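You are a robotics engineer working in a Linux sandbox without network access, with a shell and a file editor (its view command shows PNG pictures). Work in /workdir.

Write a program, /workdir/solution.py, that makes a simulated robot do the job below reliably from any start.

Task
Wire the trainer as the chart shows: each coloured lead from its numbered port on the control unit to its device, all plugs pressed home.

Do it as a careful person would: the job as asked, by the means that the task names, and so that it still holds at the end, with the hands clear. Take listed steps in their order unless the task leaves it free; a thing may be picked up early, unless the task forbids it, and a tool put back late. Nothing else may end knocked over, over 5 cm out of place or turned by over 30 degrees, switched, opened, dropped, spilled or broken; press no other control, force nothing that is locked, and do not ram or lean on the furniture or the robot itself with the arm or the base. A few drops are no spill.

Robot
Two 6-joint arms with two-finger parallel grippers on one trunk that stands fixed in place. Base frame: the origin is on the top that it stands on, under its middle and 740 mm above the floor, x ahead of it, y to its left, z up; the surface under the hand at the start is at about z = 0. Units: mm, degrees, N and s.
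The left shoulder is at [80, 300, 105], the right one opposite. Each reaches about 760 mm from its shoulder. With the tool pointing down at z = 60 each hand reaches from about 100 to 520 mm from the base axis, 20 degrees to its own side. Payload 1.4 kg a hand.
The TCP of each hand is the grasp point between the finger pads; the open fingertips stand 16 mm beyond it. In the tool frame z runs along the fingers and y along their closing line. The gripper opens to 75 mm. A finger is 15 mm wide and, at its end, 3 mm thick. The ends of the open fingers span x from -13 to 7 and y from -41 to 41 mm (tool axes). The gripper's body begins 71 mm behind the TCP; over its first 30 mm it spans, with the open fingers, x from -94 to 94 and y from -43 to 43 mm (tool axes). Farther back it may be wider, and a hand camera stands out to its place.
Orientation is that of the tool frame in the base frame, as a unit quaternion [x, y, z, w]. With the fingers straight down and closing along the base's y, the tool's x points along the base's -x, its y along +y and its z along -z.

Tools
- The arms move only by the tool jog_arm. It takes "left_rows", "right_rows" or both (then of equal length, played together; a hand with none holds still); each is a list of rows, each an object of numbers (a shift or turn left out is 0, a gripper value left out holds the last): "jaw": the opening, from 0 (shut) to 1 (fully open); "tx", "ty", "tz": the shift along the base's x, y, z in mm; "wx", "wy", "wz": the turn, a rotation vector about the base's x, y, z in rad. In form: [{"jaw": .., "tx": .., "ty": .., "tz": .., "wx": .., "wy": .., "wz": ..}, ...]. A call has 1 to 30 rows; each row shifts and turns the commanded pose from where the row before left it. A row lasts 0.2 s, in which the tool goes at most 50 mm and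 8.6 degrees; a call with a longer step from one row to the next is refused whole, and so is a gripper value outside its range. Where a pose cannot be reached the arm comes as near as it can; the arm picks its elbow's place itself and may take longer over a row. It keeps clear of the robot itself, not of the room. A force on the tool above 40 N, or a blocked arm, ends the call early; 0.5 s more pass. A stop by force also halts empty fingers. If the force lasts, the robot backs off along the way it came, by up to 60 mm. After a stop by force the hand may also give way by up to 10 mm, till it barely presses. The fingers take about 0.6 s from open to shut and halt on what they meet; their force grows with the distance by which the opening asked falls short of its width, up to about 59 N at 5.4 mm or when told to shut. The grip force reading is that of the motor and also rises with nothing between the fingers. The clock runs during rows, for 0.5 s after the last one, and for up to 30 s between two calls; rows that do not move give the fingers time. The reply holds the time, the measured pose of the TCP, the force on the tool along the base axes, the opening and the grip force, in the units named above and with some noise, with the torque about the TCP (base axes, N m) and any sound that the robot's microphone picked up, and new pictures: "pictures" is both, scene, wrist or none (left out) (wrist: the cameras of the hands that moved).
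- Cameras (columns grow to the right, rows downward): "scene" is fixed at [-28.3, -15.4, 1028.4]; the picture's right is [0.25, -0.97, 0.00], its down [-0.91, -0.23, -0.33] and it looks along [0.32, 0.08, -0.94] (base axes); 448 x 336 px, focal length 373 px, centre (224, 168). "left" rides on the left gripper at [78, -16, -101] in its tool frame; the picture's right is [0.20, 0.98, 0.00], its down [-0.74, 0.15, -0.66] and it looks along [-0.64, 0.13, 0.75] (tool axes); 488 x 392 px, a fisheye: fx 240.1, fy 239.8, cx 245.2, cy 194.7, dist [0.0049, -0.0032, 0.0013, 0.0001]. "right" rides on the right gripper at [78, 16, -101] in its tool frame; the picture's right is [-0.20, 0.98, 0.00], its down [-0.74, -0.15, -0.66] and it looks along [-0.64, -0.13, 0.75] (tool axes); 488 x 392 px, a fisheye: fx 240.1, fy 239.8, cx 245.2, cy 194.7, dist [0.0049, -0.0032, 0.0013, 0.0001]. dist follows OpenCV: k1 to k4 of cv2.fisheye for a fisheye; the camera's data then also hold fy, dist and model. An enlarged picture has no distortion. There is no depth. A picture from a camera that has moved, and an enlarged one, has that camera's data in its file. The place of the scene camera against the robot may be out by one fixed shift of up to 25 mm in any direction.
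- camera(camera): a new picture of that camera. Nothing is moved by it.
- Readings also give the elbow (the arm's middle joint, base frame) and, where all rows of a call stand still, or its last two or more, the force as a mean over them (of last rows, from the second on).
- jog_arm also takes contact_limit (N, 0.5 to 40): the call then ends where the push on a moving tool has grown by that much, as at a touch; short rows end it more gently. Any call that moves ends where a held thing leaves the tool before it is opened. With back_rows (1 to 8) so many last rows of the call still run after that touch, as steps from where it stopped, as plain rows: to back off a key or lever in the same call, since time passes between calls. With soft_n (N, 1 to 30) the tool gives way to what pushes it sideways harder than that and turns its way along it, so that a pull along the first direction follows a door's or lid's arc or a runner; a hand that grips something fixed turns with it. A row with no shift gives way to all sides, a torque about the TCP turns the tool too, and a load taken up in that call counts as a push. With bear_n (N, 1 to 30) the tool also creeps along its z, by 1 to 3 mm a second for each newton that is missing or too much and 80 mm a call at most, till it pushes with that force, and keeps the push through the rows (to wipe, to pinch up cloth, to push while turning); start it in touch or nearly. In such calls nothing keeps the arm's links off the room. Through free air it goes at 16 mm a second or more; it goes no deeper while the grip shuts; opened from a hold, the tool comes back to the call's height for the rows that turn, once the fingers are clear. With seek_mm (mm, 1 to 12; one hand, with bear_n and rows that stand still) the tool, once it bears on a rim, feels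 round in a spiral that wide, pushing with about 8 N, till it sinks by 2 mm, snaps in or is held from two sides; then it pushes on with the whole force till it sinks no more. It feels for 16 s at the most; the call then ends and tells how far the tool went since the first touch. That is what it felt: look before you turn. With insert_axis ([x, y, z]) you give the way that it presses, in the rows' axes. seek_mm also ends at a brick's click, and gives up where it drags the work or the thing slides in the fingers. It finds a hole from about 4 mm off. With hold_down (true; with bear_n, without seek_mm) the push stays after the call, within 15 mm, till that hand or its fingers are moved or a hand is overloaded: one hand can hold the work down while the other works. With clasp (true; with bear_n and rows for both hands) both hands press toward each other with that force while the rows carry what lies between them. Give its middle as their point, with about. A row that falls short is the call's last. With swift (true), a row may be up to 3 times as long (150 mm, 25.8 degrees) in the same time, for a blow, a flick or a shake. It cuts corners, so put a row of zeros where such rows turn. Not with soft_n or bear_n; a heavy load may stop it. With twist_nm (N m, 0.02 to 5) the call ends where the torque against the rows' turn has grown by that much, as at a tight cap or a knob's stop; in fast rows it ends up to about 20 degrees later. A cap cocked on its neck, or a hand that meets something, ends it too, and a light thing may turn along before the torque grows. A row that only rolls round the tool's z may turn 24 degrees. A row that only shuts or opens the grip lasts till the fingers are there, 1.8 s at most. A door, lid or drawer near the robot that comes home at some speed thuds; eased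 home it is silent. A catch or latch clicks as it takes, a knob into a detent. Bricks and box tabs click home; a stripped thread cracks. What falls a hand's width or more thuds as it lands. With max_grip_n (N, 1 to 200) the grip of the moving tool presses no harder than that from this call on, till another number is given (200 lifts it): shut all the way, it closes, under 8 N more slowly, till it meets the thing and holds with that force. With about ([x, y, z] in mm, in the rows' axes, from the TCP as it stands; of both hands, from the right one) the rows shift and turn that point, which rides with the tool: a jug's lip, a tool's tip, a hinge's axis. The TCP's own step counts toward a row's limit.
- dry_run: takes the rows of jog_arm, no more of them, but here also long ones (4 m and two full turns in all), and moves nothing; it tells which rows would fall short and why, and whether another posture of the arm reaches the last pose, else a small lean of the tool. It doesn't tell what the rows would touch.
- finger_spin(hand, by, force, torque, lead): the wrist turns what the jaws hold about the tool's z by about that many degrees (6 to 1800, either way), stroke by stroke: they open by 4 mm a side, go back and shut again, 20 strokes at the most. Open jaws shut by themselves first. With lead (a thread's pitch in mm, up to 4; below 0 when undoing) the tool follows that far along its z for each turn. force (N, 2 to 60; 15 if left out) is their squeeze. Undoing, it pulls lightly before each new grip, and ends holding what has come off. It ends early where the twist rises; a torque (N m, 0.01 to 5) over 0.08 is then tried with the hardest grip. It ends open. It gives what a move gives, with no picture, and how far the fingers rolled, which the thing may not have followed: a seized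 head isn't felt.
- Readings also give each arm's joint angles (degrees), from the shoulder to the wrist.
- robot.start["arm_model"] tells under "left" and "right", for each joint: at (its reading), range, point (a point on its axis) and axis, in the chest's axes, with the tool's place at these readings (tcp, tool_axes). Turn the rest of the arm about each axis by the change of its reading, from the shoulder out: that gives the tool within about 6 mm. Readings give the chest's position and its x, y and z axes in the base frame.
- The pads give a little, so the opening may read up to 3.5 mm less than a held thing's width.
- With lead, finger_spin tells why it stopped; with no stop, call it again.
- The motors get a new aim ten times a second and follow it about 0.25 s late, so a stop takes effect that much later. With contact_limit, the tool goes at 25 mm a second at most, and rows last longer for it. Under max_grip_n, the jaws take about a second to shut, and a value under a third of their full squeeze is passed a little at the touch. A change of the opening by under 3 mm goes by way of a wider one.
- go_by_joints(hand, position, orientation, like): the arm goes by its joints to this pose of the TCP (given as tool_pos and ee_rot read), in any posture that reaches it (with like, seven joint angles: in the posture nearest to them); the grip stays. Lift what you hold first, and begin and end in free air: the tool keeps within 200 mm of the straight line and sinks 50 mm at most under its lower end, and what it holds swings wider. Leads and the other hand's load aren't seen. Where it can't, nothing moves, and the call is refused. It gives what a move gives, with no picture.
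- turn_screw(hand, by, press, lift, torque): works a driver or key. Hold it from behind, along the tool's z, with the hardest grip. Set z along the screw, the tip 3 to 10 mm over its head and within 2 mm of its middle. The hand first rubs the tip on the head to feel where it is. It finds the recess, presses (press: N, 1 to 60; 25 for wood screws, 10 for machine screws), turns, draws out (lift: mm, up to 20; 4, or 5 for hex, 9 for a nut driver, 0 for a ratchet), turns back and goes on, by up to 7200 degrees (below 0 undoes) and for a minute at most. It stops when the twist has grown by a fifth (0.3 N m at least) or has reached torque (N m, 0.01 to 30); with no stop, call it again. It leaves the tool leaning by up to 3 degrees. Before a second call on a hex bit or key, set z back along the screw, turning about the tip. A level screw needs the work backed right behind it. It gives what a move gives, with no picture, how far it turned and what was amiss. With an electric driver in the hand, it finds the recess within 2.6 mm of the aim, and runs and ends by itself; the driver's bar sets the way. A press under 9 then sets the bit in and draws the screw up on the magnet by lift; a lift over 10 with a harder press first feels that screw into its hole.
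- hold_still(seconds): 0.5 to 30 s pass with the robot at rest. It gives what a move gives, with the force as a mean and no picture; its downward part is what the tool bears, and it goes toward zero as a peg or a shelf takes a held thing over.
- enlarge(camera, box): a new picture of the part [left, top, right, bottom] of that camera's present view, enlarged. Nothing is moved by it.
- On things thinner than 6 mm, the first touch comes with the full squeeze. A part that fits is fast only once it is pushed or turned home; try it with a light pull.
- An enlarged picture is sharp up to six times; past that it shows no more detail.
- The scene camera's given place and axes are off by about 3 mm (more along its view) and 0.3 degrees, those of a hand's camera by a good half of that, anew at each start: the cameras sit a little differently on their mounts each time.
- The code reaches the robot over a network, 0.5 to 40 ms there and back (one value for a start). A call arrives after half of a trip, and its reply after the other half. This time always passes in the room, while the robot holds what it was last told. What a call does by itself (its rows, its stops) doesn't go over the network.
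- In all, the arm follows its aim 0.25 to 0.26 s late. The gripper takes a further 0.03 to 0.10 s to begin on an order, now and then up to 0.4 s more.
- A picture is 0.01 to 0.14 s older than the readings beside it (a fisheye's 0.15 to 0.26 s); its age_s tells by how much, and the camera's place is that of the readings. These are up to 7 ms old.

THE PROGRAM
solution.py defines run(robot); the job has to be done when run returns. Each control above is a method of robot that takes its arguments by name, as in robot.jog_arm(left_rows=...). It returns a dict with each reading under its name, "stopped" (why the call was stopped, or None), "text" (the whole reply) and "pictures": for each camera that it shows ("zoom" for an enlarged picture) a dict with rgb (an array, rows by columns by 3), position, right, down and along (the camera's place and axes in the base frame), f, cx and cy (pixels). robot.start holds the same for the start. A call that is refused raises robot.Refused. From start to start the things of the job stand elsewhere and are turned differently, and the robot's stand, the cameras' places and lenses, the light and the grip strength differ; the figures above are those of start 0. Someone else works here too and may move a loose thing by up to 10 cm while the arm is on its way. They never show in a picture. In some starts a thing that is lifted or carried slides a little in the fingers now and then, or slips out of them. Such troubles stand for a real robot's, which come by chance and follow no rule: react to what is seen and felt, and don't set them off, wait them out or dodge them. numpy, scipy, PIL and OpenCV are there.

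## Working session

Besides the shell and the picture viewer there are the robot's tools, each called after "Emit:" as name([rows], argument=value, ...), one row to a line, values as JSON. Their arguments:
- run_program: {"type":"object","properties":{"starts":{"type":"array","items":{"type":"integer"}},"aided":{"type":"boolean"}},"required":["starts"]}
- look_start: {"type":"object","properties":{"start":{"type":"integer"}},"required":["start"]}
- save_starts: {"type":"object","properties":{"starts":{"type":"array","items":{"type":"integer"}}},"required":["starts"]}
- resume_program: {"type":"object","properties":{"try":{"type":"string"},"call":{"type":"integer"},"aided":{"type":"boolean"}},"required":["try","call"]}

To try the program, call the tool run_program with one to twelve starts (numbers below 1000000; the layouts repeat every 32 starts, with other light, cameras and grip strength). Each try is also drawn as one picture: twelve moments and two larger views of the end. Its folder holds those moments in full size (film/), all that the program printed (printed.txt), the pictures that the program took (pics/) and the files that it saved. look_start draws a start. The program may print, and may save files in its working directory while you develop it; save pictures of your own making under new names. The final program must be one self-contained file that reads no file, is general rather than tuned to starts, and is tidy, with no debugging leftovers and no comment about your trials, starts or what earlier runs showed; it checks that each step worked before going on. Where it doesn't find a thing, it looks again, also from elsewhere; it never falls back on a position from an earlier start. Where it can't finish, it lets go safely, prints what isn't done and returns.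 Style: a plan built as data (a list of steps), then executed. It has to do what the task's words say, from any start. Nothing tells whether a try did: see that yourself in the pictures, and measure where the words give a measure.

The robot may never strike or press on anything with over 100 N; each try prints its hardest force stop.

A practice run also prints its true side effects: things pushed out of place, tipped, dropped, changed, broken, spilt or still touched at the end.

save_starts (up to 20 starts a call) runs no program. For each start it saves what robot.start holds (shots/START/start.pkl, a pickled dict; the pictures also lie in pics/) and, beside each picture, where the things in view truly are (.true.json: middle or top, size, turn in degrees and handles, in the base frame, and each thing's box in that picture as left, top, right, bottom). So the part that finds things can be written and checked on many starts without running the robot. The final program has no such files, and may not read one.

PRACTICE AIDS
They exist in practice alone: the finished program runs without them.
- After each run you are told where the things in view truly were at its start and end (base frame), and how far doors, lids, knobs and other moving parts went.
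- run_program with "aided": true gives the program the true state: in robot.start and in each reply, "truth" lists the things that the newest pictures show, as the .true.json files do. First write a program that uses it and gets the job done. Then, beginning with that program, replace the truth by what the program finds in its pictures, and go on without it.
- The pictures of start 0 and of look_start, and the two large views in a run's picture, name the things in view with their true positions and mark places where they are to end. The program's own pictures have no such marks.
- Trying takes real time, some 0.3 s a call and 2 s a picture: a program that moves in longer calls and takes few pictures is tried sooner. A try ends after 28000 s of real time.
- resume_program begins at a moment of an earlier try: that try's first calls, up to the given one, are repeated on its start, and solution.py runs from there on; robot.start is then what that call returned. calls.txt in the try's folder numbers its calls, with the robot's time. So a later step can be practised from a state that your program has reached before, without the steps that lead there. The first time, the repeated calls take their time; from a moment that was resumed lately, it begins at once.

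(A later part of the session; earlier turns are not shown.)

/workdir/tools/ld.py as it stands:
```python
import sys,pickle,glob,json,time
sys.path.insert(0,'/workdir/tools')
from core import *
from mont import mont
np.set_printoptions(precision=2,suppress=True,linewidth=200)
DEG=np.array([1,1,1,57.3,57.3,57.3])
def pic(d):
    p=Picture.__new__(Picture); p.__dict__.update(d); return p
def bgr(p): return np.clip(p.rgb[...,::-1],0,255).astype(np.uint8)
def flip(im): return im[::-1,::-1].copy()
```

```bash
cd /workdir && cat src/d_plug.py src/e_hand.py
```

```text
# ---------------------------------------------------------------- plugs

HUES = {"red": 2.0, "yellow": 47.0, "green": 135.0, "blue": 218.0}
BODY_HALF, BODY_LENGTH, BODY_ROUND = 7.5, 30.0, 3.0
PIN_LENGTH, BOOT_LENGTH = 10.0, 11.0


def body_points():
    """The surface of a plug's body. A plug's frame lies in the body's middle, with x along the pin."""
    ways = np.unique(unit(np.array(list(itertools.product((0, 0.5, 1), repeat=3))[1:])).round(6), axis=0)
    corner = np.array([BODY_LENGTH / 2, BODY_HALF, BODY_HALF]) + BODY_ROUND * (ways - 1)
    return np.vstack([corner * signs for signs in itertools.product((-1, 1), repeat=3)])


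def round_points(*rings):
    """The surface of a round part of a plug, from pairs of x and radius."""
    angles = np.arange(24) * np.pi / 12
    return np.vstack([np.c_[np.full(24, x), radius * np.cos(angles), radius * np.sin(angles)] for x, radius in rings])


BODY = body_points()
BOOT = round_points((-BODY_LENGTH / 2, 4.3), (-BODY_LENGTH / 2 - BOOT_LENGTH, 2.9))


def likeness(picture, colour):
    """How much of a lead's colour each pixel has, whatever its shade: from 0 to 1."""
    hue, _, value = cv2.split(cv2.cvtColor(picture.rgb, cv2.COLOR_RGB2HSV))
    chroma = value - picture.rgb.min(2)
    off = abs((hue - HUES[colour] + 180) % 360 - 180)
    share = np.clip((chroma / (value + 25) - 0.08) / 0.27, 0, 1) * np.clip((30 - off) / 12, 0, 1)
    return cv2.GaussianBlur(share, (0, 0), 0.6)


def cover(shape, points):
    """A mask of the points' convex hull."""
    mask = np.zeros(shape, np.float32)
    cv2.fillConvexPoly(mask, cv2.convexHull(np.clip(16 * points, -2e5, 2e5).astype(np.int32)), 1, shift=4)
    return mask


def outline(pose, surface, spacing=1.0):
    """Points of a convex part's outline as a camera sees it in `pose`, with inward normals and tangents."""
    seen = carry(pose, surface)
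    order = cv2.convexHull((1000 * seen[:, :2] / seen[:, 2:]).astype(np.float32), returnPoints=False)[:, 0]
    corners = surface[np.r_[order, order[0]]]
    sight = unit(corners - inverse(pose)[:3, 3])
    run = np.r_[0, np.cumsum(np.linalg.norm(np.cross(np.diff(corners, axis=0), sight[1:]), axis=1) + 1e-6)]
    stops = np.arange(0, run[-1], spacing)
    side = np.searchsorted(run, stops, "right") - 1
    tangents = np.diff(corners, axis=0)[side]
    points = corners[side] + tangents * ((stops - run[side]) / np.diff(run)[side])[:, None]
    normals = unit(np.cross(tangents, sight[side]))
    normals *= np.sign(((surface.mean(0) - points) * normals).sum(1))[:, None]
    return points, normals, np.cross(sight[side], normals)


def lying_plugs(picture, camera, colour, around=(-200, 0), span=(260, 680)):
    """The plugs of one colour that lie on the table, each as its rating (about 1 if clearly seen) and pose."""
    x, y = np.meshgrid(*[middle + np.arange(-half, half) for middle, half in zip(around, span)])
    pixels = picture.project(carry(inverse(camera), np.stack([x, y, 0 * x + BODY_HALF], -1)))
    valid = (picture.shows(pixels) * (x < 4)).astype(np.float32)
    tint = picture.sample(likeness(picture, colour), pixels) * valid
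    value = picture.sample(picture.rgb.max(2), pixels)
    dark = np.clip(2.2 - 3.2 * value / np.median(value[valid > 0]), 0, 1) * valid * (1 - tint)
    left, found, window = tint.copy(), [], (80, 80)
    for _ in range(5):
        _, thickest, _, (column, row) = cv2.minMaxLoc(cv2.GaussianBlur(left, (0, 0), 5)[50:-50, 50:-50])
        if thickest < 0.5:
            break
        near = np.s_[row:row + 100, column:column + 100]
        middle = np.array([x[0, column + 50], y[row + 50, 0]])

        def shadow(pose, surface):
            rays = carry(pose, surface) - camera[:3, 3]
            return cover(window, camera[:2, 3] + rays[:, :2] * (BODY_HALF - camera[2, 3]) / rays[:, 2:] - middle + 40)
        rated = []
        for yaw in range(-180, 180, 10):
            pose = placed(*middle, BODY_HALF, yaw)
            body, boot = shadow(pose, BODY), shadow(pose, BOOT)
            if (camera[:2, 3] - middle) @ pose[:2, 0] > 0:
                boot *= 1 - body
            body *= 1 - boot
            rim = cv2.dilate(body, np.ones((7, 7))) - body
            score = cv2.matchTemplate(left[near], body / body.sum() - 0.7 * rim / rim.sum(), cv2.TM_CCORR)
            score += 0.3 * cv2.matchTemplate(dark[near], boot / (boot.sum() + 8), cv2.TM_CCORR)
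            _, best, _, at = cv2.minMaxLoc(score)
            rated.append((best, at, shifted(pose, np.subtract(at, 10)), body))
        best, at, pose, body = max(rated, key=lambda entry: entry[0])
        left[near][at[1]:at[1] + 80, at[0]:at[0] + 80] *= 1 - cv2.dilate(body, np.ones((5, 5)))
        left[row + 46:row + 55, column + 46:column + 55] = 0
        found.append((best, pose))
    return found


def plug_edges(pose, held):
    """The outlines of a plug's body and boot that a camera sees when the plug has this pose before it."""
    body, boot = outline(pose, BODY, 0.7), outline(pose, BOOT, 0.7)
    eye = inverse(pose)[:3, 3]
    rays = body[0][:, None] + unit(eye - body[0])[:, None] * np.arange(1, 40)[:, None]
    behind = (rays[..., 0] < -BODY_LENGTH / 2) & (rays[..., 0] > -45)
    clear = ~(behind & (np.linalg.norm(rays[..., 1:], axis=2) < 4.6)).any(1)
    if held:
        clear &= (body[0][:, 0] < -11.5) | (abs(body[0][:, 1]) < 4.6)
    rays = boot[0][:, None] + unit(eye - boot[0])[:, None] * np.arange(1, 40)[:, None]
    bare = ~(abs(rays) < (BODY_LENGTH / 2, BODY_HALF, BODY_HALF)).all(2).any(1) & (boot[0][:, 0] > -25)
    return [np.vstack([a[clear], b[bare]]) for a, b in zip(body, boot)]


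def fit_outlines(picture, image, edges, expected, spread, reaches, start=None):
    """Fits a thing's pose before the camera to its `edges`. `spread` is the doubt in the thing's own axes.

    Returns the pose and the share of its outlines that agree with it.
    """
    covariance = np.diag(np.r_[spread[:3], np.radians(spread[3:])] ** 2)
    step = np.zeros(6) if start is None else step_between(np.eye(4), inverse(expected) @ start)
    for reach in reaches:
        pose = expected @ shifted(np.eye(4), step)
        points, normals, tangents = edges(pose)
        pixels, across, scale, found = find_edges(picture, image, carry(pose, points), normals @ pose[:3, :3].T,
                                                  tangents @ pose[:3, :3].T, reach, 0.8)
        across = across / np.hypot(0.4, (0.08 + 0.3 * (reach - 0.4)) * scale)[:, None]

        def misfit(trial):
            model = picture.project(carry(expected @ shifted(np.eye(4), trial), points[found]))
            return ((model - pixels[found]) * across[found]).sum(1)
        step, rest, _ = robust_fit(misfit, covariance, step, 0.3, 3)
    return expected @ shifted(np.eye(4), step), (abs(rest) < 2).sum() / len(points)


def fit_plug(picture, expected, spread, held, start=None, reaches=(2.5, 1.8, 1.2, 0.8, 0.5, 0.4)):
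    image = cv2.GaussianBlur(picture.rgb - 0.6 * picture.rgb.mean(2, keepdims=True), (0, 0), 1.0)
    return fit_outlines(picture, image, lambda pose: plug_edges(pose, held), expected, spread, reaches, start)


# ---------------------------------------------------------------- the hands

FINGER_SECTIONS = [((7, -11), 5, 19), ((10, -28), 9, -14), ((10, -48), 28, -54), ((10, -48), 28, -75)]
FINGER_END = np.array([(5.5, 0.1, 16), (-5.3, 0.1, 16), (5.5, 3, 16), (-5.3, 2.5, 16),
                       (5.5, 0.1, 0), (-19.8, 0.1, 0), (5.5, 5.9, 0), (-19.8, 4.5, 0)])


class Hand(Arm):
    """An arm that keeps track of where its tool truly is in the trainer frame.

    A Kalman filter holds the trainer's pose in the base frame, each joint's offset and its sag under load.
    """

    def __init__(self, robot, side):
        super().__init__(robot, side)
        self.lens = Picture(robot.start["pictures"][side])
        self.trainer = None
        self.errors = np.zeros(18)
        self.doubt = np.diag(np.r_[[20.0] * 3, np.radians([0.7, 0.7, 3] + [2] * 6 + [1.5] * 6)] ** 2)
        self.seen_at = self.joints

    def offsets(self, joints, errors):
        pose, slope = self.forward(joints)
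        weight = carry(pose, [-40, 0, -130]) - pose[:3, 3]
        load = (slope[2] + np.cross(slope[3:].T, weight)[:, 2]) / [400, 400, 300, 100, 100, 100]
        return errors[6:12] + errors[12:] * load

    def tool(self, joints=None, errors=None):
        joints, errors = self.joints if joints is None else joints, self.errors if errors is None else errors
        return inverse(shifted(self.trainer, errors[:6])) @ self.forward(joints + self.offsets(joints, errors))[0]

    def joints_for(self, tool):
        """The joint readings at which the tool truly has this pose, and by how many mm they miss it."""
        joints, miss = self.solve(shifted(self.trainer, self.errors[:6]) @ tool, self.joints)
        return joints - self.offsets(joints - self.offsets(joints, self.errors), self.errors), miss

    def hidden(self):
        """Where the gripper hides the view of its camera."""
        parts = [[(x, side * (self.opening / 2 + y), z) for xs, thick, z in FINGER_SECTIONS[k:k + 2]
                  for x in xs for y in (-2, thick)] for side in (-1, 1) for k in range(3)]
        parts.append(list(itertools.product((8, -90), (-48, 48), (-60, -130))))
        mask = np.zeros(self.lens.grey.shape, np.float32)
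        for corners in map(np.array, parts):
            pixels = self.lens.project(carry(inverse(self.mount), (corners[:, None] + corners).reshape(-1, 3) / 2))
            cv2.fillConvexPoly(mask, cv2.convexHull(pixels.astype(np.int32)), 1)
        return mask

    def enlarge(self, middle, half, balance):
        left, top = np.clip(np.round(middle - half), 0, self.lens.size - 2 * half).astype(int).tolist()
        reply = self.robot.enlarge(camera=self.side, box=[left, top, left + 2 * half, top + 2 * half])
        return Picture(reply["pictures"]["zoom"], balance)

    def shoot(self):
        self.note(self.robot.jog_arm(**{self.side + "_rows": [{"tx": 0.0}]}, pictures="wrist"))
        return Picture(self.reply["pictures"][self.side])

    def centre_camera(self):
        """Corrects the camera's place on the gripper by where it sees the fingertips against the table."""
        def edges(pose):
            fingers = [outline(pose, (FINGER_END + (0, self.opening / 2, 0)) * (1, side, 1), 0.5) for side in (-1, 1)]
            points, normals, tangents = map(np.vstack, zip(*fingers))
            return [part[points[:, 2] > 5] for part in (points, normals, tangents)]
        whole = self.shoot()
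        picture = self.enlarge(whole.project(carry(inverse(self.mount), (0, 0, 12))), 42, whole.balance)
        dark = -cv2.GaussianBlur(np.minimum(picture.rgb.max(2), 120), (0, 0), 1.0)
        fits = [fit_outlines(picture, dark, edges, inverse(self.mount), [2, 2, 2, 0.3, 0.3, 0.3],
                             (5, 4, 2.5, 1.5, 1, 0.7), inverse(self.mount) @ placed(y=y)) for y in (-3, 0, 3)]
        seen, share = max(fits, key=lambda fit: fit[1])
        if share > 0.7:
            self.mount = inverse(seen)
        return share > 0.7

    def find_trainer(self):
        whole = self.shoot()
        hidden = self.hidden()
        guesses = [placed(0, 0, SOCKET_Z, roll=roll) @ inverse(placed(x, 0, SOCKET_Z, yaw)) @ whole.reading
                   for x in range(380, 580, 20) for yaw in range(-12, 13, 4) for roll in (-4.5, -1.5, 1.5, 4.5)]
        loose = np.diag(np.r_[[20.0] * 3, np.radians([4] * 3)] ** 2)
        fits = [fit_face([whole], hidden, camera, loose, camera, (5, 4, 3, 2, 1.2, 0.7))
                for camera in match_face(whole, hidden, guesses, 200, 50)[:5]]
        camera, _, agreeing, share = max(fits, key=lambda fit: fit[2])
        if agreeing < 120 or share < 0.5:
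            return False
        trainer = whole.reading @ inverse(camera)
        self.trainer = placed(trainer[0, 3], trainer[1, 3], 0, yaw_of(trainer))
        return self.look(start=camera)

    def look(self, details=(), start=None):
        """Takes pictures, enlarged at the `details` (point, half width in pixels), and corrects the filter by them."""
        whole = self.shoot()
        hidden, expected = self.hidden(), self.tool() @ self.mount
        back = inverse(expected if start is None else start)
        pixels = whole.project(carry(back, FACE_POINTS))
        pixels = pixels[whole.shows(pixels) & (whole.sample(hidden, pixels[None])[0] == 0)]
        pixels = pixels[abs(pixels[:, 0] - whole.centre[0]) < 200]
        self.details = [self.enlarge(whole.project(carry(back, point)), half, whole.balance) for point, half in details]
        self.pictures = [whole]
        for _ in range(2):
            if len(pixels) > 15:
                near = abs(pixels[:, None] - pixels).max(2) < 66
                group = near[near.sum(1).argmax()]
                self.pictures.append(self.enlarge((pixels[group].min(0) + pixels[group].max(0)) / 2, 70, whole.balance))
                pixels = pixels[~group]
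        self.pictures += self.details

        moved = np.minimum(abs(self.joints - self.seen_at), 0.3)
        self.doubt[6:12, 6:12] += np.diag(np.radians(0.08) ** 2 + np.radians(0.4) ** 2 * moved / 0.3)
        self.seen_at = self.joints
        slope = np.stack([step_between(expected, self.tool(errors=self.errors + d) @ self.mount) / 1e-4
                          for d in np.eye(len(self.errors)) * 1e-4], 1)
        covariance = slope @ self.doubt @ slope.T
        fit = fit_face(self.pictures, hidden, expected, covariance, expected if start is None else start,
                       (4, 3, 2, 1.2, 0.7, 0.6))
        if fit[3] < 0.55:
            guesses = [shifted(expected, [x, 0, 0, roll, 0, yaw]) for x in (-10, 0, 10)
                       for roll in (-0.03, 0, 0.03) for yaw in (-0.03, 0, 0.03)]
            fit = max([fit] + [fit_face(self.pictures, hidden, expected, covariance, camera, (4, 3, 2, 1.2, 0.7, 0.6))
                               for camera in match_face(whole, hidden, guesses, 30, 24)[:2]], key=lambda f: f[2])
        camera, left, agreeing, share = fit
        if agreeing < 20 or share < 0.5:
            return False
        gain = self.doubt @ slope.T @ np.linalg.inv(covariance)
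        for _ in range(2):
            self.errors = self.errors + gain @ step_between(self.tool() @ self.mount, camera)
        self.doubt -= gain @ (covariance - left) @ gain.T
        return True

    def go(self, *tools, stride=25.0, **options):
        """Moves through these poses of the tool, ending within a few mm of the last."""
        aims = [self.joints_for(tool)[0] for tool in tools]
        if len(aims) > 1 and not self.glide(aims[:-1], stride, 0, **options):
            return False
        return self.steer(aims[-1], stride, **options)
```

```bash
cd /workdir && cat src/f_work.py
```

```text
# ---------------------------------------------------------------- handling plugs

TIP = np.array([BODY_LENGTH / 2 + PIN_LENGTH, 0, 0])
HOME_DEPTH, LEAST_DEPTH = 9.6, 8.6
WORK_OPENING, HOVER = 28.0, 36.0
CARRY_X, CARRY_Z = -130.0, 150.0
JOINT_MARGINS = np.radians([(5, 5), (5, 5), (30, 5), (5, 5), (5, 5), (5, 5)])
TRAINER_BOXES = [(-8, 335, 10), (0, 100, 92), (0, 322, 71), (10, 322, 118), (100, 335, 400)]
GRIPPER_EDGES = np.array([(x, side * (WORK_OPENING / 2 + 3 + 0.3 * (16 - z)), z) for z in range(16, -72, -3)
                          for x in (0.98 * z - 21, 6) for side in (-1, 0, 1)]
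                         + list(itertools.product((-94, 100), (-43, 43), (-71, -101))))

Hold = collections.namedtuple("Hold", "along tilt yaw")
HOLDS = [Hold(along, tilt, yaw) for along in (0, -42) for tilt, yaw in ((35, 0), (0, 0), (35, 180), (0, 180))]
WORK_HOLD = HOLDS[0]


class Trouble(Exception):
    """A step has not worked. The message tells what was seen or felt."""


def grip(hold):
    """The tool's pose in the frame of the plug whose body or cable it holds."""
    ahead, height = (6, 9) if hold.along else (13, 13.5)
    return placed(hold.along, yaw=hold.yaw) @ tool_pose(-ahead * hold.tilt / WORK_HOLD.tilt, 0, height, 0, hold.tilt)


def in_socket(socket, depth=HOME_DEPTH):
    """The pose of a plug whose pin is this deep in a socket."""
    return placed(depth - TIP[0], SOCKET_Y[socket], SOCKET_Z)


def raised(pose, height):
    return shifted(pose, [0, 0, height])


def apart(a, b):
    return np.linalg.norm(a[:2, 3] - b[:2, 3])


def room_for(tool):
    """How far the gripper stays from the trainer in this pose."""
    x, y, z = carry(tool, GRIPPER_EDGES).T
    return min(np.max([front - x, abs(y) - half, z - top], 0).min() for front, half, top in TRAINER_BOXES)


class Worker(Hand):
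    """A hand that finds, takes, lays down and plugs in plugs. `held` is a held plug's pose in the tool's frame."""

    held = hold = None

    def can_reach(self, tool):
        joints, miss = self.joints_for(tool)
        return miss < 1 and (np.c_[joints - self.limits[:, 0], self.limits[:, 1] - joints] > JOINT_MARGINS).all()

    @functools.lru_cache(maxsize=None)
    def can_take(self, x, y, yaw, hold=WORK_HOLD):
        tool = placed(x, y, BODY_HALF, yaw) @ grip(hold)
        return room_for(tool) > 2 and self.can_reach(tool)

    @functools.lru_cache(maxsize=None)
    def can_plug_in(self, socket):
        return self.can_reach(in_socket(socket, HOME_DEPTH + 10) @ grip(WORK_HOLD))

    def view_from(self, viewpoint):
        """Goes to a pose of the base frame that is given for the left hand and mirrored for the right."""
        x, y, z, yaw, tilt = viewpoint
        side = 1 if self.side == "left" else -1
        joints = self.solve(tool_pose(x, side * y, z, side * yaw, tilt))[0]
        if abs(joints - self.aim).max() > 1e-3:
            self.glide([joints], 35.0, 2, WORK_OPENING)

    def move(self, *tools, **options):
        if not self.go(*tools, **options):
            raise Trouble(f"the {self.side} arm was stopped: {self.reply['stopped']}")

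    def bring(self, *plugs, **options):
        """Moves the held plug through these poses."""
        self.move(*[plug @ inverse(self.held) for plug in plugs], **options)

    def set_jaws(self, opening):
        self.play([{"jaw": opening / FULL_OPENING}, {"tx": 0.0}])

    def camera(self):
        return self.tool() @ self.mount

    def close_up(self, pose):
        """An enlarged picture of the place of a plug."""
        point = (inverse(self.camera()) @ pose)[:3, 3]
        half = int(np.clip(8500 / np.linalg.norm(point), 42, 80))
        return self.enlarge(self.lens.project(point), half, self.pictures[0].balance)

    def make_out(self, picture, colour, guess):
        """The plug that lies near `guess` in an enlarged picture: its pose, and how well it is seen."""
        camera = self.camera()
        found = [pose for rating, pose in lying_plugs(picture, camera, colour, guess[:2, 3], (80, 80)) if rating > 0.55]
        if not found:
            return guess, 0
        lying = min(found, key=lambda pose: apart(pose, guess))
        seen, share = fit_plug(picture, inverse(camera) @ lying, [3, 3, 1, 1, 1, 6], False)
        if share < 0.85:
            sight = lying[:3, 3] - camera[:3, 3]
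            fits = [fit_plug(picture, inverse(camera) @ shifted(lying, sight * height / sight[2]) @ placed(yaw=yaw),
                             [4, 4, 3, 8, 8, 8], False) for height in (0, 5, 12) for yaw in (0, 180)]
            seen, share = max([(seen, share + 0.06)] + fits, key=lambda fit: fit[1])
        pose = camera @ seen
        return placed(*pose[:2, 3], max(pose[2, 3], BODY_HALF), yaw_of(pose)), share

    def depth_in(self, socket, colour):
        """How deep a plug of this colour is seen to sit in a socket, or None."""
        picture, back = self.close_up(in_socket(socket)), inverse(self.camera())
        fits = [fit_plug(picture, back @ in_socket(socket, depth), [2, 0.7, 0.7, 4, 3, 3], False)
                for depth in (HOME_DEPTH, 6, 2)]
        seen, share = max(fits, key=lambda fit: fit[1])
        body = cover(picture.grey.shape, picture.project(carry(seen, BODY))) > 0
        if share > 0.45 and likeness(picture, colour)[body].mean() > 0.4:
            return carry(self.camera() @ seen, TIP)[0]
        return None

    def others_in_the_way(self, colour, plug, hold):
        """Whether another lead lies where the fingers would close on it or round it."""
        picture = self.close_up(plug @ placed(hold.along))
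        foreign = np.max([likeness(picture, other) for other in HUES if other != colour], 0) > 0.5
        heights = (-5.5,) if hold.along else (-5.5, BODY_HALF + 2)
        back = inverse(self.camera()) @ plug @ placed(hold.along, yaw=hold.yaw)
        for z in heights:
            corners = list(itertools.product((-12, 3), (-13, 13) if z < 0 else (-9, 9), (z,)))
            zone = cover(foreign.shape, picture.project(carry(back, corners))) > 0
            if zone.any() and foreign[zone].mean() > 0.04:
                return True
        return False

    def see_held(self):
        """Measures how the plug sits in the fingers, and gives its pose."""
        if self.opening < 10:
            self.held = None
            raise Trouble("the plug is no longer in the fingers")
        self.look()
        picture = self.enlarge(self.lens.project((inverse(self.mount) @ self.held)[:3, 3]), 42, self.pictures[0].balance)
        expected, spread = inverse(self.mount) @ self.held, [3, 1, 3, 1.5, 6, 1.5]
        seen, share = fit_plug(picture, expected, spread, True, reaches=(0.9, 0.7, 0.5, 0.4))
        if share < 0.8:
            fits = [fit_plug(picture, expected @ placed(x, 0, z), spread, True) for x in (-5, 0, 5) for z in (-3, 0, 3)]
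            seen, share = max([(seen, share + 0.05)] + fits, key=lambda fit: fit[1])
        if share < 0.55:
            raise Trouble("the plug cannot be made out in the fingers")
        self.held = self.mount @ seen
        return self.tool() @ self.held

    def get_over(self, colour, plug, hold):
        """Hovers over a lying plug, and gives its pose as seen from there."""
        for _ in range(3):
            self.move(raised(plug @ grip(hold), HOVER), stride=35.0, opening=WORK_OPENING)
            self.look()
            plug, share = self.make_out(self.close_up(plug), colour, plug)
            if share < 0.4:
                raise Trouble(f"the {colour} plug is not where it was seen")
            miss = step_between(self.tool(), raised(plug @ grip(hold), HOVER))
            if np.linalg.norm(miss[:2]) < 9 and abs(miss[5]) < np.radians(10):
                return plug
            if room_for(plug @ grip(hold)) < 0 or self.joints_for(plug @ grip(hold))[1] > 1:
                break
        raise Trouble(f"the hand does not get over the {colour} plug")

    def grasp(self, plug, hold):
        self.move(plug @ grip(hold), stride=10.0)
        self.set_jaws(0)
        reached = inverse(self.tool()) @ plug
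        self.held, self.hold = frame(inverse(grip(hold))[:3, :3], reached[:3, 3] * (1, 0, 1)), hold
        least, most = (1, 7) if hold.along else (12.5, 15.3)
        if not least < self.opening < most:
            width = self.opening
            self.let_go()
            raise Trouble(f"the fingers shut on {width:.1f} mm, which is not the lead alone")

    def lift(self):
        """Draws the held plug backward, out from under whatever lies on its front."""
        plug = self.tool() @ self.held
        away = shifted(plug, [min(0, -25 * plug[0, 0]), -25 * plug[1, 0], 30])
        self.bring(raised(plug, 6), away, stride=14.0)
        if not self.hold.along:
            self.see_held()

    def carry_to(self, target):
        """Lifts the lead over the others and lowers it behind the target, so that it is drawn and not swept."""
        start = self.tool() @ self.held
        top = min(CARRY_Z, 50 + apart(start, target))
        tops = [placed(min(pose[0, 3] - 20, CARRY_X), pose[1, 3], top, yaw_of(pose)) for pose in (start, target)]
        for a, b in itertools.pairwise([start, *tops, raised(tops[1], min(0, 70 - top)), target]):
            step = step_between(a, b)
            count = int(np.linalg.norm(step[:3]) / 95) + 1
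            for part in range(1, count + 1):
                self.bring(shifted(a, step * part / count), stride=32.0)
                if np.linalg.norm(step_between(self.tool(), self.tool(self.aim))[:3]) > 28:
                    raise Trouble("the lead is caught and holds the hand back")
                if self.opening < (0.7 if self.hold.along else 10):
                    self.held = None
                    raise Trouble("the lead has slipped out of the fingers")

    def let_go(self):
        self.glide([self.joints], 12.0, 0)
        self.set_jaws(WORK_OPENING)
        self.held = None
        self.go(raised(self.tool() @ placed(z=-12), 8), raised(self.tool() @ placed(z=-30), 25), stride=14.0)

    def lay(self, spot):
        self.carry_to(raised(spot, 25))
        self.look()
        self.bring(spot, stride=10.0)
        self.let_go()

    def leaning(self, joints, force):
        """The aim at which the arm, held at these joint angles, pushes the plug ahead with this force."""
        pose, slope = self.forward(joints)
        plug = pose @ self.held
        push = force * plug[:3, 0]
        return joints + slope.T @ np.r_[push, np.cross(carry(plug, TIP) - pose[:3, 3], push)] / STIFFNESS

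    def tip_at(self, socket):
        """How deep the held plug's tip is in a socket, and how far off its middle."""
        tip = carry(self.see_held(), TIP) - (0, SOCKET_Y[socket], SOCKET_Z)
        return tip[0], np.linalg.norm(tip[1:])

    def start_pin(self, socket):
        """Carries the held plug to a socket and sets its pin into the mouth."""
        self.carry_to(in_socket(socket, -28))
        self.see_held()
        for _ in range(10):
            if room_for(in_socket(socket) @ inverse(self.held)) < 0.5:
                raise Trouble("the plug sits too far back in the fingers")
            self.bring(in_socket(socket, -14), stride=10.0)
            self.bring(in_socket(socket, -2), stride=6.0)
            if self.tip_at(socket)[1] > 1.9:
                continue
            joints = self.joints_for(in_socket(socket, 3) @ inverse(self.held))[0]
            self.glide([self.led(joints, self.joints)], 3.0, 1)
            self.glide([self.leaning(self.aim, 4)], 6.0, 2)
            depth, off = self.tip_at(socket)
            if depth > 1.0 and off < 1.3:
                return
        raise Trouble(f"the pin does not find socket {socket}")

    def press_home(self, socket):
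        for force in (22, 27, 32):
            plug = self.tool() @ self.held
            joints = self.joints_for(plug @ placed(HOME_DEPTH - carry(plug, TIP)[0]) @ inverse(self.held))[0]
            self.glide([self.leaning(joints, force)] * 4 + [joints], 35.0, 1)
            depth, off = self.tip_at(socket)
            if depth > LEAST_DEPTH and off < 2:
                return self.let_go()
            if depth < 1 or off > 2:
                break
        raise Trouble(f"the plug does not go home in socket {socket}")
```

```bash
cd /workdir && cat src/g_plan.py src/h_run.py; cat tools/dev.py tools/build.py tools/t_plan.py
```

```text
# ---------------------------------------------------------------- planning

# The two ends of a lead follow each other, the left one first, so `end ^ 1` is the other end.
ENDS = [(colour, socket) for colour, *sockets in CHART for socket in sorted(sockets, key=SOCKET_Y.get, reverse=True)]
HOME_PLACES = np.array([(HOME_DEPTH - TIP[0], SOCKET_Y[socket], 0) for _, socket in ENDS])
SPOTS = np.array([(x, y, 0.0) for x in range(-210, -60, 35) for y in range(-300, 301, 30)])
CABLE_LENGTH, DRAG_FROM, TAUT_AT = 380.0, 230.0, 300.0
SEEN_BLUR, FORESEEN_BLUR = 2.0, 8.0

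# `places` holds x, y and heading of each plug; `cables` the points of each lead with their blur in mm.
Layout = collections.namedtuple("Layout", "places loose cables")
Step = collections.namedtuple("Step", "action hand end hold target outcome")


def cable_course(a, b):
    """Where leads are expected to lie between plugs at the places a and b, as x, y and blur."""
    ways = [-np.c_[np.cos(np.radians(end[:, 2])), np.sin(np.radians(end[:, 2]))] for end in (a, b)]
    boots = [end[:, :2] + 26 * way for end, way in zip((a, b), ways)]
    slack = 0.6 * np.sqrt(np.maximum(CABLE_LENGTH ** 2 - ((boots[0] - boots[1]) ** 2).sum(1, keepdims=True), 0))
    t = np.linspace(0, 1, 24)[:, None, None]
    curve = ((1 - t) ** 3 * boots[0] + 3 * (1 - t) ** 2 * t * (boots[0] + slack * ways[0])
             + 3 * (1 - t) * t ** 2 * (boots[1] + slack * ways[1]) + t ** 3 * boots[1])
    points = np.concatenate([a[None, :, :2], curve, b[None, :, :2]]).swapaxes(0, 1)
    return np.dstack([points, np.full(points.shape[:2], FORESEEN_BLUR)])


def crowding(places, cable):
    """How much a lead is in the way of fingers that take plugs at these places: from 0 to 1."""
    gaps = np.hypot(places[..., 0, None] - cable[..., None, :, 0], places[..., 1, None] - cable[..., None, :, 1])
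    return expit(((17 - gaps) / cable[..., None, :, 2]).max(-1, initial=-99))


def crowded(layout, end, places):
    return sum(crowding(places, cable) for lead, cable in enumerate(layout.cables) if lead != end // 2)


def strain(left, right):
    """The cost of having a lead's plugs so far apart that one is dragged, or so close that the lead curls."""
    spread = np.linalg.norm(left[..., :2] - right[..., :2], axis=-1)
    return (np.maximum(spread - DRAG_FROM, 0) / 130) ** 2 + (np.maximum(65 - left[..., 1] + right[..., 1], 0) / 55) ** 2


class Planner:
    """A beam search for the order of moves that wires all leads without laying one over a loose plug."""

    def __init__(self, hands, layout, setbacks):
        self.hands, self.layout, self.setbacks = hands, layout, setbacks

    @staticmethod
    def stretch(hand, y):
        """A small cost for reaching across to the other arm's side."""
        return np.maximum(-(y + hand.trainer[1, 3]) * np.sign(hand.pivots[0, 1]), 0) / 600

    def moves_needed(self, end, places):
        """About how many moves take a plug from each of these places to its socket."""
        counts = []
        for x, y, yaw in (np.round(places / (35, 30, 20)) * (35, 30, 20)).tolist():
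            takers = [hand for hand in self.hands if all(hand.can_take(x - 10, y, yaw + off) for off in (-20, 20))]
            counts.append(1 if any(hand.can_plug_in(ENDS[end][1]) for hand in takers) else 2 if takers else 3)
        return np.array(counts)

    def choices(self, layout, end):
        """The ways to move a plug: hand, hold, cost and the places that it can be brought to."""
        x, y, yaw = place = layout.places[end]
        as_seen = (place == self.layout.places[end]).all()
        found = False
        for hold, hand in itertools.product(HOLDS if as_seen else [WORK_HOLD], self.hands):
            if hold != WORK_HOLD and found:
                break
            if as_seen:
                able = hand.can_take(round(x), round(y), round(yaw), hold)
            else:
                able = all(hand.can_take(round(x / 35) * 35 - 10, round(y / 30) * 30, round(yaw / 20) * 20 + off)
                           for off in (-20, 20))
            if not able:
                continue
            pinch = carry(placed(x, y, 0, yaw), [(hold.along, 0, 0)])
            cost = 1 + 0.3 * (hold != WORK_HOLD) + 3 * crowded(layout, end, pinch)[0]
            cost += self.stretch(hand, y) + as_seen * self.setbacks[end, hand.side, hold.along]
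            found |= hold == WORK_HOLD and (cost < 2.5 or not as_seen)
            if hold == WORK_HOLD:
                targets = [spot for spot in SPOTS.tolist() if hand.can_take(*spot)]
                targets += [HOME_PLACES[end]] * bool(hand.can_plug_in(ENDS[end][1]))
            else:
                def tool_yaw(heading):
                    return (heading + hold.yaw + 180) % 360 - 180
                near = SPOTS[np.linalg.norm(SPOTS[:, :2] - place[:2], axis=1) < 130, :2].tolist()
                targets = [(*spot, heading) for heading in ((-100, 100) if hold.yaw else (0,)) for spot in near
                           if abs(tool_yaw(heading) - tool_yaw(yaw)) < 150 and hand.can_take(*spot, heading, hold)]
            if targets:
                yield hand, hold, cost, np.array(targets, float)

    def outcomes(self, layout, end, targets):
        """For each target of a plug: where all plugs then lie, its lead's course, and what the move costs."""
        other, left = end ^ 1, end & ~1
        places = np.repeat(layout.places[None], len(targets), 0)
        places[:, end] = targets
        cost = strain(places[:, left], places[:, left + 1])
        cost += np.linalg.norm(targets[:, :2] - layout.places[end, :2], axis=1) / 3000
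        lowered = np.c_[np.minimum(targets[:, 0] - 20, CARRY_X), targets[:, 1]]
        span = layout.places[other, :2] - lowered
        length = np.linalg.norm(span, axis=1) + 1e-6
        if layout.loose[other]:
            places[:, other, :2] -= span * np.maximum(1 - DRAG_FROM / length, 0)[:, None]
            turned = np.clip((length - 150) / 100, 0, 1)
            places[:, other, 2] += turned * (45 * np.sign(span[:, 1]) - places[:, other, 2])
        else:
            cost = np.where((targets == HOME_PLACES[end]).all(1), 0, cost + 9 * (length > TAUT_AT))
        return places, cable_course(places[:, end], places[:, other]), cost

    def outlook(self, layout, end, places, courses):
        """About what is left to pay after each of these outcomes."""
        loose = layout.loose & (places != HOME_PLACES).any(2)
        foreign = np.arange(len(ENDS)) // 2 != end // 2
        left = 3 * crowding(places, courses) * foreign
        for plug in np.flatnonzero(layout.loose):
            where = places[:1, plug] if foreign[plug] else places[:, plug]
            left[:, plug] += self.moves_needed(plug, where)
            left[:, plug] += 3 * sum(crowding(where, cable) for lead, cable in enumerate(layout.cables)
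                                     if lead not in (plug // 2, end // 2))
        pending = np.minimum(strain(HOME_PLACES[0::2], places[:, 1::2]), strain(places[:, 0::2], HOME_PLACES[1::2]))
        return (left * loose).sum(1) + (np.minimum(pending, 1.3) * loose[:, 0::2] * loose[:, 1::2]).sum(1)

    def plan(self, width=14):
        beam, best = [(0.0, 0.0, self.layout, [])], (np.inf, [])
        for _ in range(2 * len(ENDS)):
            grown = {}
            for _, paid, layout, steps in beam:
                for end in np.flatnonzero(layout.loose):
                    for hand, hold, price, targets in self.choices(layout, end):
                        places, courses, costs = self.outcomes(layout, end, targets)
                        costs += paid + price + self.stretch(hand, targets[:, 1])
                        scores = costs + self.outlook(layout, end, places, courses)
                        for k in {*scores.argsort()[:2], len(targets) - 1}:
                            home = (targets[k] == HOME_PLACES[end]).all()
                            cables = [courses[k] if lead == end // 2 else old for lead, old in enumerate(layout.cables)]
                            after = Layout(places[k], layout.loose & ~(home & (np.arange(len(ENDS)) == end)), cables)
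                            step = Step("plug in" if home else "lay down", hand, end, hold, targets[k], after)
                            key = np.round(places[k, :, :2] / 50).tobytes()
                            if scores[k] < grown.get(key, (np.inf,))[0]:
                                grown[key] = (scores[k], costs[k], after, steps + [step])
            beam = sorted(grown.values(), key=lambda node: node[0])[:width]
            for score, _, layout, steps in beam:
                best = min(best, (score + 20 * layout.loose.sum(), steps), key=lambda entry: entry[0])
            beam = [node for node in beam if node[0] < best[0] and node[2].loose.any()]
        self.cost = best[0]
        return best[1]


# ---------------------------------------------------------------- the job

# Poses of the left tool in the base frame: x, y, z, heading and tilt.
REST = (240, 290, 230, -25, 12)
VIEWPOINTS = [(270, 150, 220, 0, 20), REST, (220, 150, 250, 0, 0), (300, 330, 220, 5, 10), (200, 220, 200, -20, -15)]
TABLE_VIEWS = [(230, 300, 170, 0, -10), (230, 200, 170, 0, -10), (230, 380, 170, 30, -10)]
TABLE_GRID = np.stack(np.meshgrid(np.arange(-400, -10, 2.0), np.arange(-470, 470, 2.0), [2.0]), -1)[:, :, 0]
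MOST_PLANS = 40


class Bench:
    """What is known of the leads, and the steps that change it."""

    def __init__(self, robot):
        self.hands = [Worker(robot, side) for side in ("left", "right")]
        self.depths = {}
        self.plugs = {}
        self.layout = None
        self.setbacks = collections.Counter()

    def find_trainer(self):
        for hand in self.hands:
            for viewpoint in TABLE_VIEWS:
                hand.view_from(viewpoint)
                if hand.centre_camera():
                    break
            for viewpoint in VIEWPOINTS:
                hand.view_from(viewpoint)
                if hand.find_trainer():
                    break
            else:
                raise Trouble(f"the {hand.side} camera does not find the trainer")
            hand.view_from(REST)

    def unplugged(self, colour):
        return [end for end, (its, _) in enumerate(ENDS) if its == colour and end not in self.depths]

    def sight_plugs(self, hands, colour, found):
        """Adds the loose plugs of one colour that these hands see to `found`, each with how well it is seen."""
        sightings = [(rating - apart(pose, hand.camera()) / 2500, pose, hand) for hand in hands for rating, pose
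                     in lying_plugs(hand.pictures[0], hand.camera(), colour, span=(260, 520)) if pose[0, 3] < -14]
        known = [self.plugs[end] for end in self.unplugged(colour) if end in self.plugs]
        for rating, pose, hand in sorted(sightings, key=lambda sighting: -sighting[0]):
            if rating < 0.3 or sum(share > 0.8 for _, share in found) >= len(self.unplugged(colour)):
                break
            if any(apart(pose, other) < 14 and share > 0.8 for other, share in found):
                continue
            same = [old for old in known if apart(old, pose) < 4 and abs(old[:3, 0] @ pose[:3, 0]) > 0.96]
            pose, share = (same[0], 0.85) if same and rating > 0.65 else hand.make_out(hand.close_up(pose), colour, pose)
            twins = [other for other in found if apart(pose, other[0]) < 14]
            if share > max([0.45] + [its for _, its in twins]) and pose[0, 3] < -12 and pose[2, 3] < 27:
                found[:] = [other for other in found if apart(pose, other[0]) >= 14] + [(pose, share)]

    def sight_cables(self, hands):
        """The points of the table that each lead covers, as the nearest camera sees them."""
        nearest, tints = np.full(TABLE_GRID.shape[:2], np.inf), np.zeros((len(CHART),) + TABLE_GRID.shape[:2])
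        for hand in hands:
            picture, points = hand.pictures[0], carry(inverse(hand.camera()), TABLE_GRID)
            pixels, distance = picture.project(points), np.linalg.norm(points, axis=2)
            better = picture.shows(pixels) & (picture.sample(hand.hidden(), pixels) == 0) & (distance < nearest)
            nearest[better] = distance[better]
            tints[:, better] = [picture.sample(likeness(picture, colour), pixels)[better] for colour, *_ in CHART]
        cells = [np.unique(np.round(TABLE_GRID[tint > 0.4, :2] / 5), axis=0) * 5 for tint in tints]
        return [np.c_[points, np.full(len(points), SEEN_BLUR)] for points in cells]

    def survey(self):
        """Finds the loose plugs and the cables, from more viewpoints while a plug is missing."""
        found, cables = {colour: [] for colour in HUES}, []
        for viewpoint in [REST] + [other for other in VIEWPOINTS if other != REST]:
            missing = [colour for colour in HUES if sum(share > 0.65 for _, share in found[colour]) < len(self.unplugged(colour))]
            if not missing:
                break
            for hand in self.hands:
                hand.view_from(viewpoint)
            hands = [hand for hand in self.hands if hand.look()]
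            cables = cables or hands and self.sight_cables(hands)
            for colour in missing:
                self.sight_plugs(hands, colour, found[colour])
        self.rest()
        before, self.plugs = self.plugs, {}
        for colour in HUES:
            ends = self.unplugged(colour)
            poses = [pose for pose, _ in sorted(found[colour], key=lambda entry: -entry[1])[:len(ends)]]
            self.plugs.update(zip(ends, sorted(poses, key=lambda pose: -pose[1, 3])))
        for end, side, along in list(self.setbacks):
            if end not in self.plugs or end not in before or apart(before[end], self.plugs[end]) > 30:
                del self.setbacks[end, side, along]
        places, cables = HOME_PLACES.copy(), cables or [np.zeros((0, 3))] * len(CHART)
        for end, pose in self.plugs.items():
            places[end] = *pose[:2, 3], yaw_of(pose)
        for end in self.depths:
            overhang = [(x, HOME_PLACES[end, 1] + y, SEEN_BLUR) for x in range(-70, 0, 15) for y in (-12, 12)]
            cables[end // 2] = np.vstack([cables[end // 2], overhang])
        self.layout = Layout(places, np.isin(np.arange(len(ENDS)), list(self.plugs)), cables)

    def rest(self):
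        for hand in self.hands:
            hand.view_from(REST)

    def nearest_hand(self, socket):
        return max(self.hands, key=lambda hand: -abs(carry(hand.trainer, (0, SOCKET_Y[socket], 0))[1] - hand.pivots[0, 1]))

    def inspect(self):
        """Measures how deep each plug sits that was plugged in, and forgets those that have come out."""
        for height, aside in ((115, 0), (150, 45)):
            unsure = [end for end in self.depths if aside == 0 or (self.depths[end] or 0) < LEAST_DEPTH]
            for y, group in itertools.groupby(sorted(unsure, key=lambda end: HOME_PLACES[end, 1]),
                                              key=lambda end: 228 * round(HOME_PLACES[end, 1] / 228)):
                group = list(group)
                hand = self.nearest_hand(ENDS[group[0]][1])
                for other in self.hands:
                    if other is not hand:
                        other.view_from(REST)
                hand.go(tool_pose(-110, y + aside, height, 0, 40), stride=35.0)
                hand.look()
                for end in group:
                    self.depths[end] = hand.depth_in(ENDS[end][1], ENDS[end][0])
        self.depths = {end: depth for end, depth in self.depths.items() if depth is not None}
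        for hand in self.hands:
            hand.heard_pop = False
        self.rest()

    def make_plan(self):
        pressing = [Step("press home", self.nearest_hand(ENDS[end][1]), end, WORK_HOLD, HOME_PLACES[end], self.layout)
                    for end, depth in self.depths.items() if depth < LEAST_DEPTH]
        return pressing + Planner(self.hands, self.layout, self.setbacks).plan()

    def press_again(self, step):
        hand, socket = step.hand, ENDS[step.end][1]
        plug = in_socket(socket, self.depths[step.end])
        hand.move(raised(plug @ grip(step.hold), HOVER), stride=35.0)
        hand.look()
        hand.grasp(plug, step.hold)
        try:
            hand.see_held()
            hand.press_home(socket)
        finally:
            if hand.held is not None:
                hand.let_go()
        self.depths[step.end] = HOME_DEPTH

    def move_plug(self, step):
        hand, (colour, socket) = step.hand, ENDS[step.end]
        plug = hand.get_over(colour, self.plugs[step.end], step.hold)
        if hand.others_in_the_way(colour, plug, step.hold) and self.setbacks[step.end, hand.side, step.hold.along] < 4:
            for other in self.hands:
                self.setbacks[step.end, other.side, step.hold.along] += 2
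            raise Trouble(f"another lead lies in the way of the {colour} plug")
        hand.grasp(plug, step.hold)
        try:
            hand.lift()
            if step.action == "lay down":
                hand.lay(placed(*step.target[:2], BODY_HALF, step.target[2]))
            else:
                hand.start_pin(socket)
                hand.press_home(socket)
                self.depths[step.end] = HOME_DEPTH
        except Trouble:
            if hand.held is not None:
                self.put_back(hand, plug)
            raise

    @staticmethod
    def put_back(hand, plug):
        """Lays a held plug where it was taken from, and lets go whatever happens."""
        now = hand.tool() @ hand.held
        clear = shifted(now, [min(0, -60 - now[0, 3]), 0, 0])
        height = max(now[2, 3], min(CARRY_Z, apart(now, plug)))
        way = [clear, raised(clear, height - now[2, 3]), raised(plug @ placed(-25), height - plug[2, 3]), raised(plug, 20)]
        if hand.go(*[pose @ inverse(hand.held) for pose in way]):
            hand.go(raised(plug, 2) @ inverse(hand.held), stride=10.0)
        hand.let_go()

    def as_foreseen(self, done, coming):
        """Whether the table looks as the plan expected after one step, so that the coming one still suits it."""
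        ahead = np.array([self.layout.places[coming.end], coming.target])[:1 + (coming.action == "lay down")]
        return ((self.layout.loose == done.outcome.loose).all() and coming.hold == WORK_HOLD
                and (abs(self.layout.places - done.outcome.places) < (20, 20, 20)).all()
                and coming.hand.can_take(*ahead[0].round()) and crowded(self.layout, coming.end, ahead).max() < 0.05)

    def execute(self, plan):
        """Carries out a plan's steps in turn, till one fails or the leads lie otherwise than it expected."""
        actions = {"plug in": self.move_plug, "lay down": self.move_plug, "press home": self.press_again}
        for step, coming in itertools.zip_longest(plan, plan[1:]):
            try:
                actions[step.action](step)
            except Trouble as trouble:
                print(f"Trying anew: {trouble}.")
                self.setbacks[step.end, step.hand.side, step.hold.along] += 1
                coming = None
            self.rest()
            if any(hand.heard_pop for hand in self.hands) or len(self.depths) == len(ENDS):
                self.inspect()
            self.survey()
            if coming is None or not self.as_foreseen(step, coming):
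                return

    def undone(self):
        return [f"{colour} lead in socket {socket}" for end, (colour, socket) in enumerate(ENDS)
                if self.depths.get(end, 0) < LEAST_DEPTH]


def run(robot):
    bench = Bench(robot)
    try:
        bench.find_trainer()
        bench.survey()
        for _ in range(MOST_PLANS):
            plan = bench.make_plan()
            if not plan:
                break
            bench.execute(plan)
    except (Trouble, robot.Refused) as trouble:
        print(f"Stopped: {trouble}")
        for hand in bench.hands:
            if hand.held is not None:
                hand.let_go()
    bench.rest()
    print("Not done: " + ", ".join(bench.undone()) if bench.undone() else "All leads are wired as the chart shows.")

# ---- development wrapper
import pickle, time, traceback
np.set_printoptions(precision=1,suppress=True,linewidth=200)
DEG=np.array([1,1,1,57.3,57.3,57.3])
LOG=open('log.txt','w'); T0=time.time(); NPIC=[0]
def log(*a): print(*a,file=LOG,flush=True)
def ypr(W): return Rotation.from_matrix(W[:3,:3]).as_euler('ZYX',degrees=True)
def ps(W): return None if W is None else f"({W[0,3]:.1f},{W[1,3]:.1f},{W[2,3]:.1f}|{yaw_of(W):.0f})"
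class Rec:
    def __init__(s,r): s.r=r; s.start=r.start; s.Refused=r.Refused; s.n=0; s.t=0; s.last=r.start
    def __getattr__(s,n):
        def f(**kw):
            r=getattr(s.r,n)(**kw); s.n+=1; s.t=r.get('time_s',s.t); NPIC[0]+=len(r.get('pictures') or {}); s.last=r
            if r.get('stopped'): log('   STOP',s.n,r['stopped'][:150])
            h=[l for l in r['text'].split('\n') if 'heard' in l]
            if h: log('   ',s.n,h)
            return r
        return f
def scene(robot,trainer):
    p=Picture(robot.start['pictures']['scene'])
    px=p.project(carry(inverse(p.reading)@trainer,[[x,y,0] for x in (-330,40) for y in (-380,380)]))
    lo,hi=np.maximum(px.min(0),0),np.minimum(px.max(0),p.size)
    z=Picture(robot.enlarge(camera='scene',box=[int(lo[0]),int(lo[1]),int(hi[0]),int(hi[1])])['pictures']['zoom'])
    y,x=np.meshgrid(np.arange(420,-420,-1.5),np.arange(60,-380,-1.5))
    return z.sample(z.rgb,z.project(carry(inverse(z.reading)@trainer,np.stack([x,y,0*x],-1)))).clip(0,255).astype(np.uint8)[...,::-1].copy()
SHOTS=[]
def snap(robot,trainer,label):
    im=scene(robot,trainer); cv2.putText(im,label,(4,14),0,0.45,(0,0,255),1,cv2.LINE_AA); SHOTS.append(im)
    rows=SHOTS+[0*im]*(-len(SHOTS)%3)
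    cv2.imwrite('steps.png',np.vstack([np.hstack(rows[k:k+3]) for k in range(0,len(rows),3)]))
_fp=fit_plug
def fit_plug(picture,expected,spread,held,*a,**k):
    r=_fp(picture,expected,spread,held,*a,**k); fit_plug.share=r[1]; return r
_ff=fit_face
def fit_face(*a,**k):
    r=_ff(*a,**k); fit_face.last=(r[2],round(r[3],2)); return r
def wrap(cls,name,after):
    f=getattr(cls,name)
    def g(self,*a,**k):
        r=f(self,*a,**k); after(self,r,*a,**k); return r
    setattr(cls,name,g)
wrap(Worker,'see_held',lambda s,W:log('    held',s.robot.n,'tip',carry(W,TIP),'ypr',ypr(W),'in hand',s.held[:3,3],f'{ypr(placed(0,0,0,0,145)@s.held)[1]:.1f} sh {fit_plug.share:.2f} w {s.opening}',fit_face.last))
wrap(Worker,'make_out',lambda s,W,p,c,g:log('    out',s.robot.n,s.side[0],c,ps(g),'->',ps(W),f'{getattr(fit_plug,"share",0):.2f}',fit_face.last))
wrap(Worker,'set_jaws',lambda s,r,o:log('    jaws',s.robot.n,o,s.opening,ps(s.tool()),s.force))
import glob,sys
src=''.join(open(f).read() for f in sorted(glob.glob('/workdir/src/*.py')))
open('/workdir/tools/core.py','w').write(src)
if len(sys.argv)>1: open('/workdir/solution.py','w').write(src+(open(sys.argv[1]).read() if sys.argv[1]!='final' else ''))
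from ld import *
TR=pickle.load(open('/workdir/view/trainer.pkl','rb'))
def setup(s):
    class R: start=pickle.load(open(f'/workdir/shots/{s}/start.pkl','rb'))
    hands=[Worker(R,k) for k in ('left','right')]; x0,y0,_=TR[s]; x0=444 if x0<470 else 494
    for h in hands: h.trainer=placed(x0,y0)
    t=json.load(open(f'/workdir/shots/{s}/pics/000_scene.true.json'))['things']
    for k in ('left','right'): t+=json.load(open(f'/workdir/shots/{s}/pics/000_{k}.true.json'))['things']
    P=[]
    for c,_,_ in CHART:
        v=sorted({(min(a['centre'][0]-x0,-35),a['centre'][1]-y0,(a['yaw']+180)%180-90) for a in t if a['name']==c+' plug'},key=lambda p:-p[1])
        if len(v)!=2: return None,None
        P+=v
    P=np.array(P); C=cable_course(P[0::2],P[1::2]); C[...,2]=SEEN_BLUR
    return hands,Layout(P,np.ones(8,bool),list(C))

def show(plan): return ' '.join(f"{p.hand.side[0].upper()}:{ENDS[p.end][0][0]}"+(ENDS[p.end][1][:2] if p.action=='plug in' else f"{'lr'[p.end%2]}({p.target[0]:.0f},{p.target[1]:.0f})")+('' if p.hold==WORK_HOLD else str(tuple(p.hold))) for p in plan)
def one(s):
    hands,L=setup(s)
    if L is None: return f'{s} missing'
    o=''
    for w in (14,50):
        t=time.time(); P=Planner(hands,L,collections.Counter()); plan=P.plan(w)
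        o+=f"{s} y{hands[0].trainer[1,3]:.0f} w{w} n{len(plan)} c{P.cost:.1f} t{time.time()-t:.0f} {show(plan)}\n"
    return o[:-1]
if __name__=='__main__':
    import multiprocessing as mp
    for r in mp.Pool(2).imap(one,map(int,sys.argv[1:])): print(r,flush=True)
```

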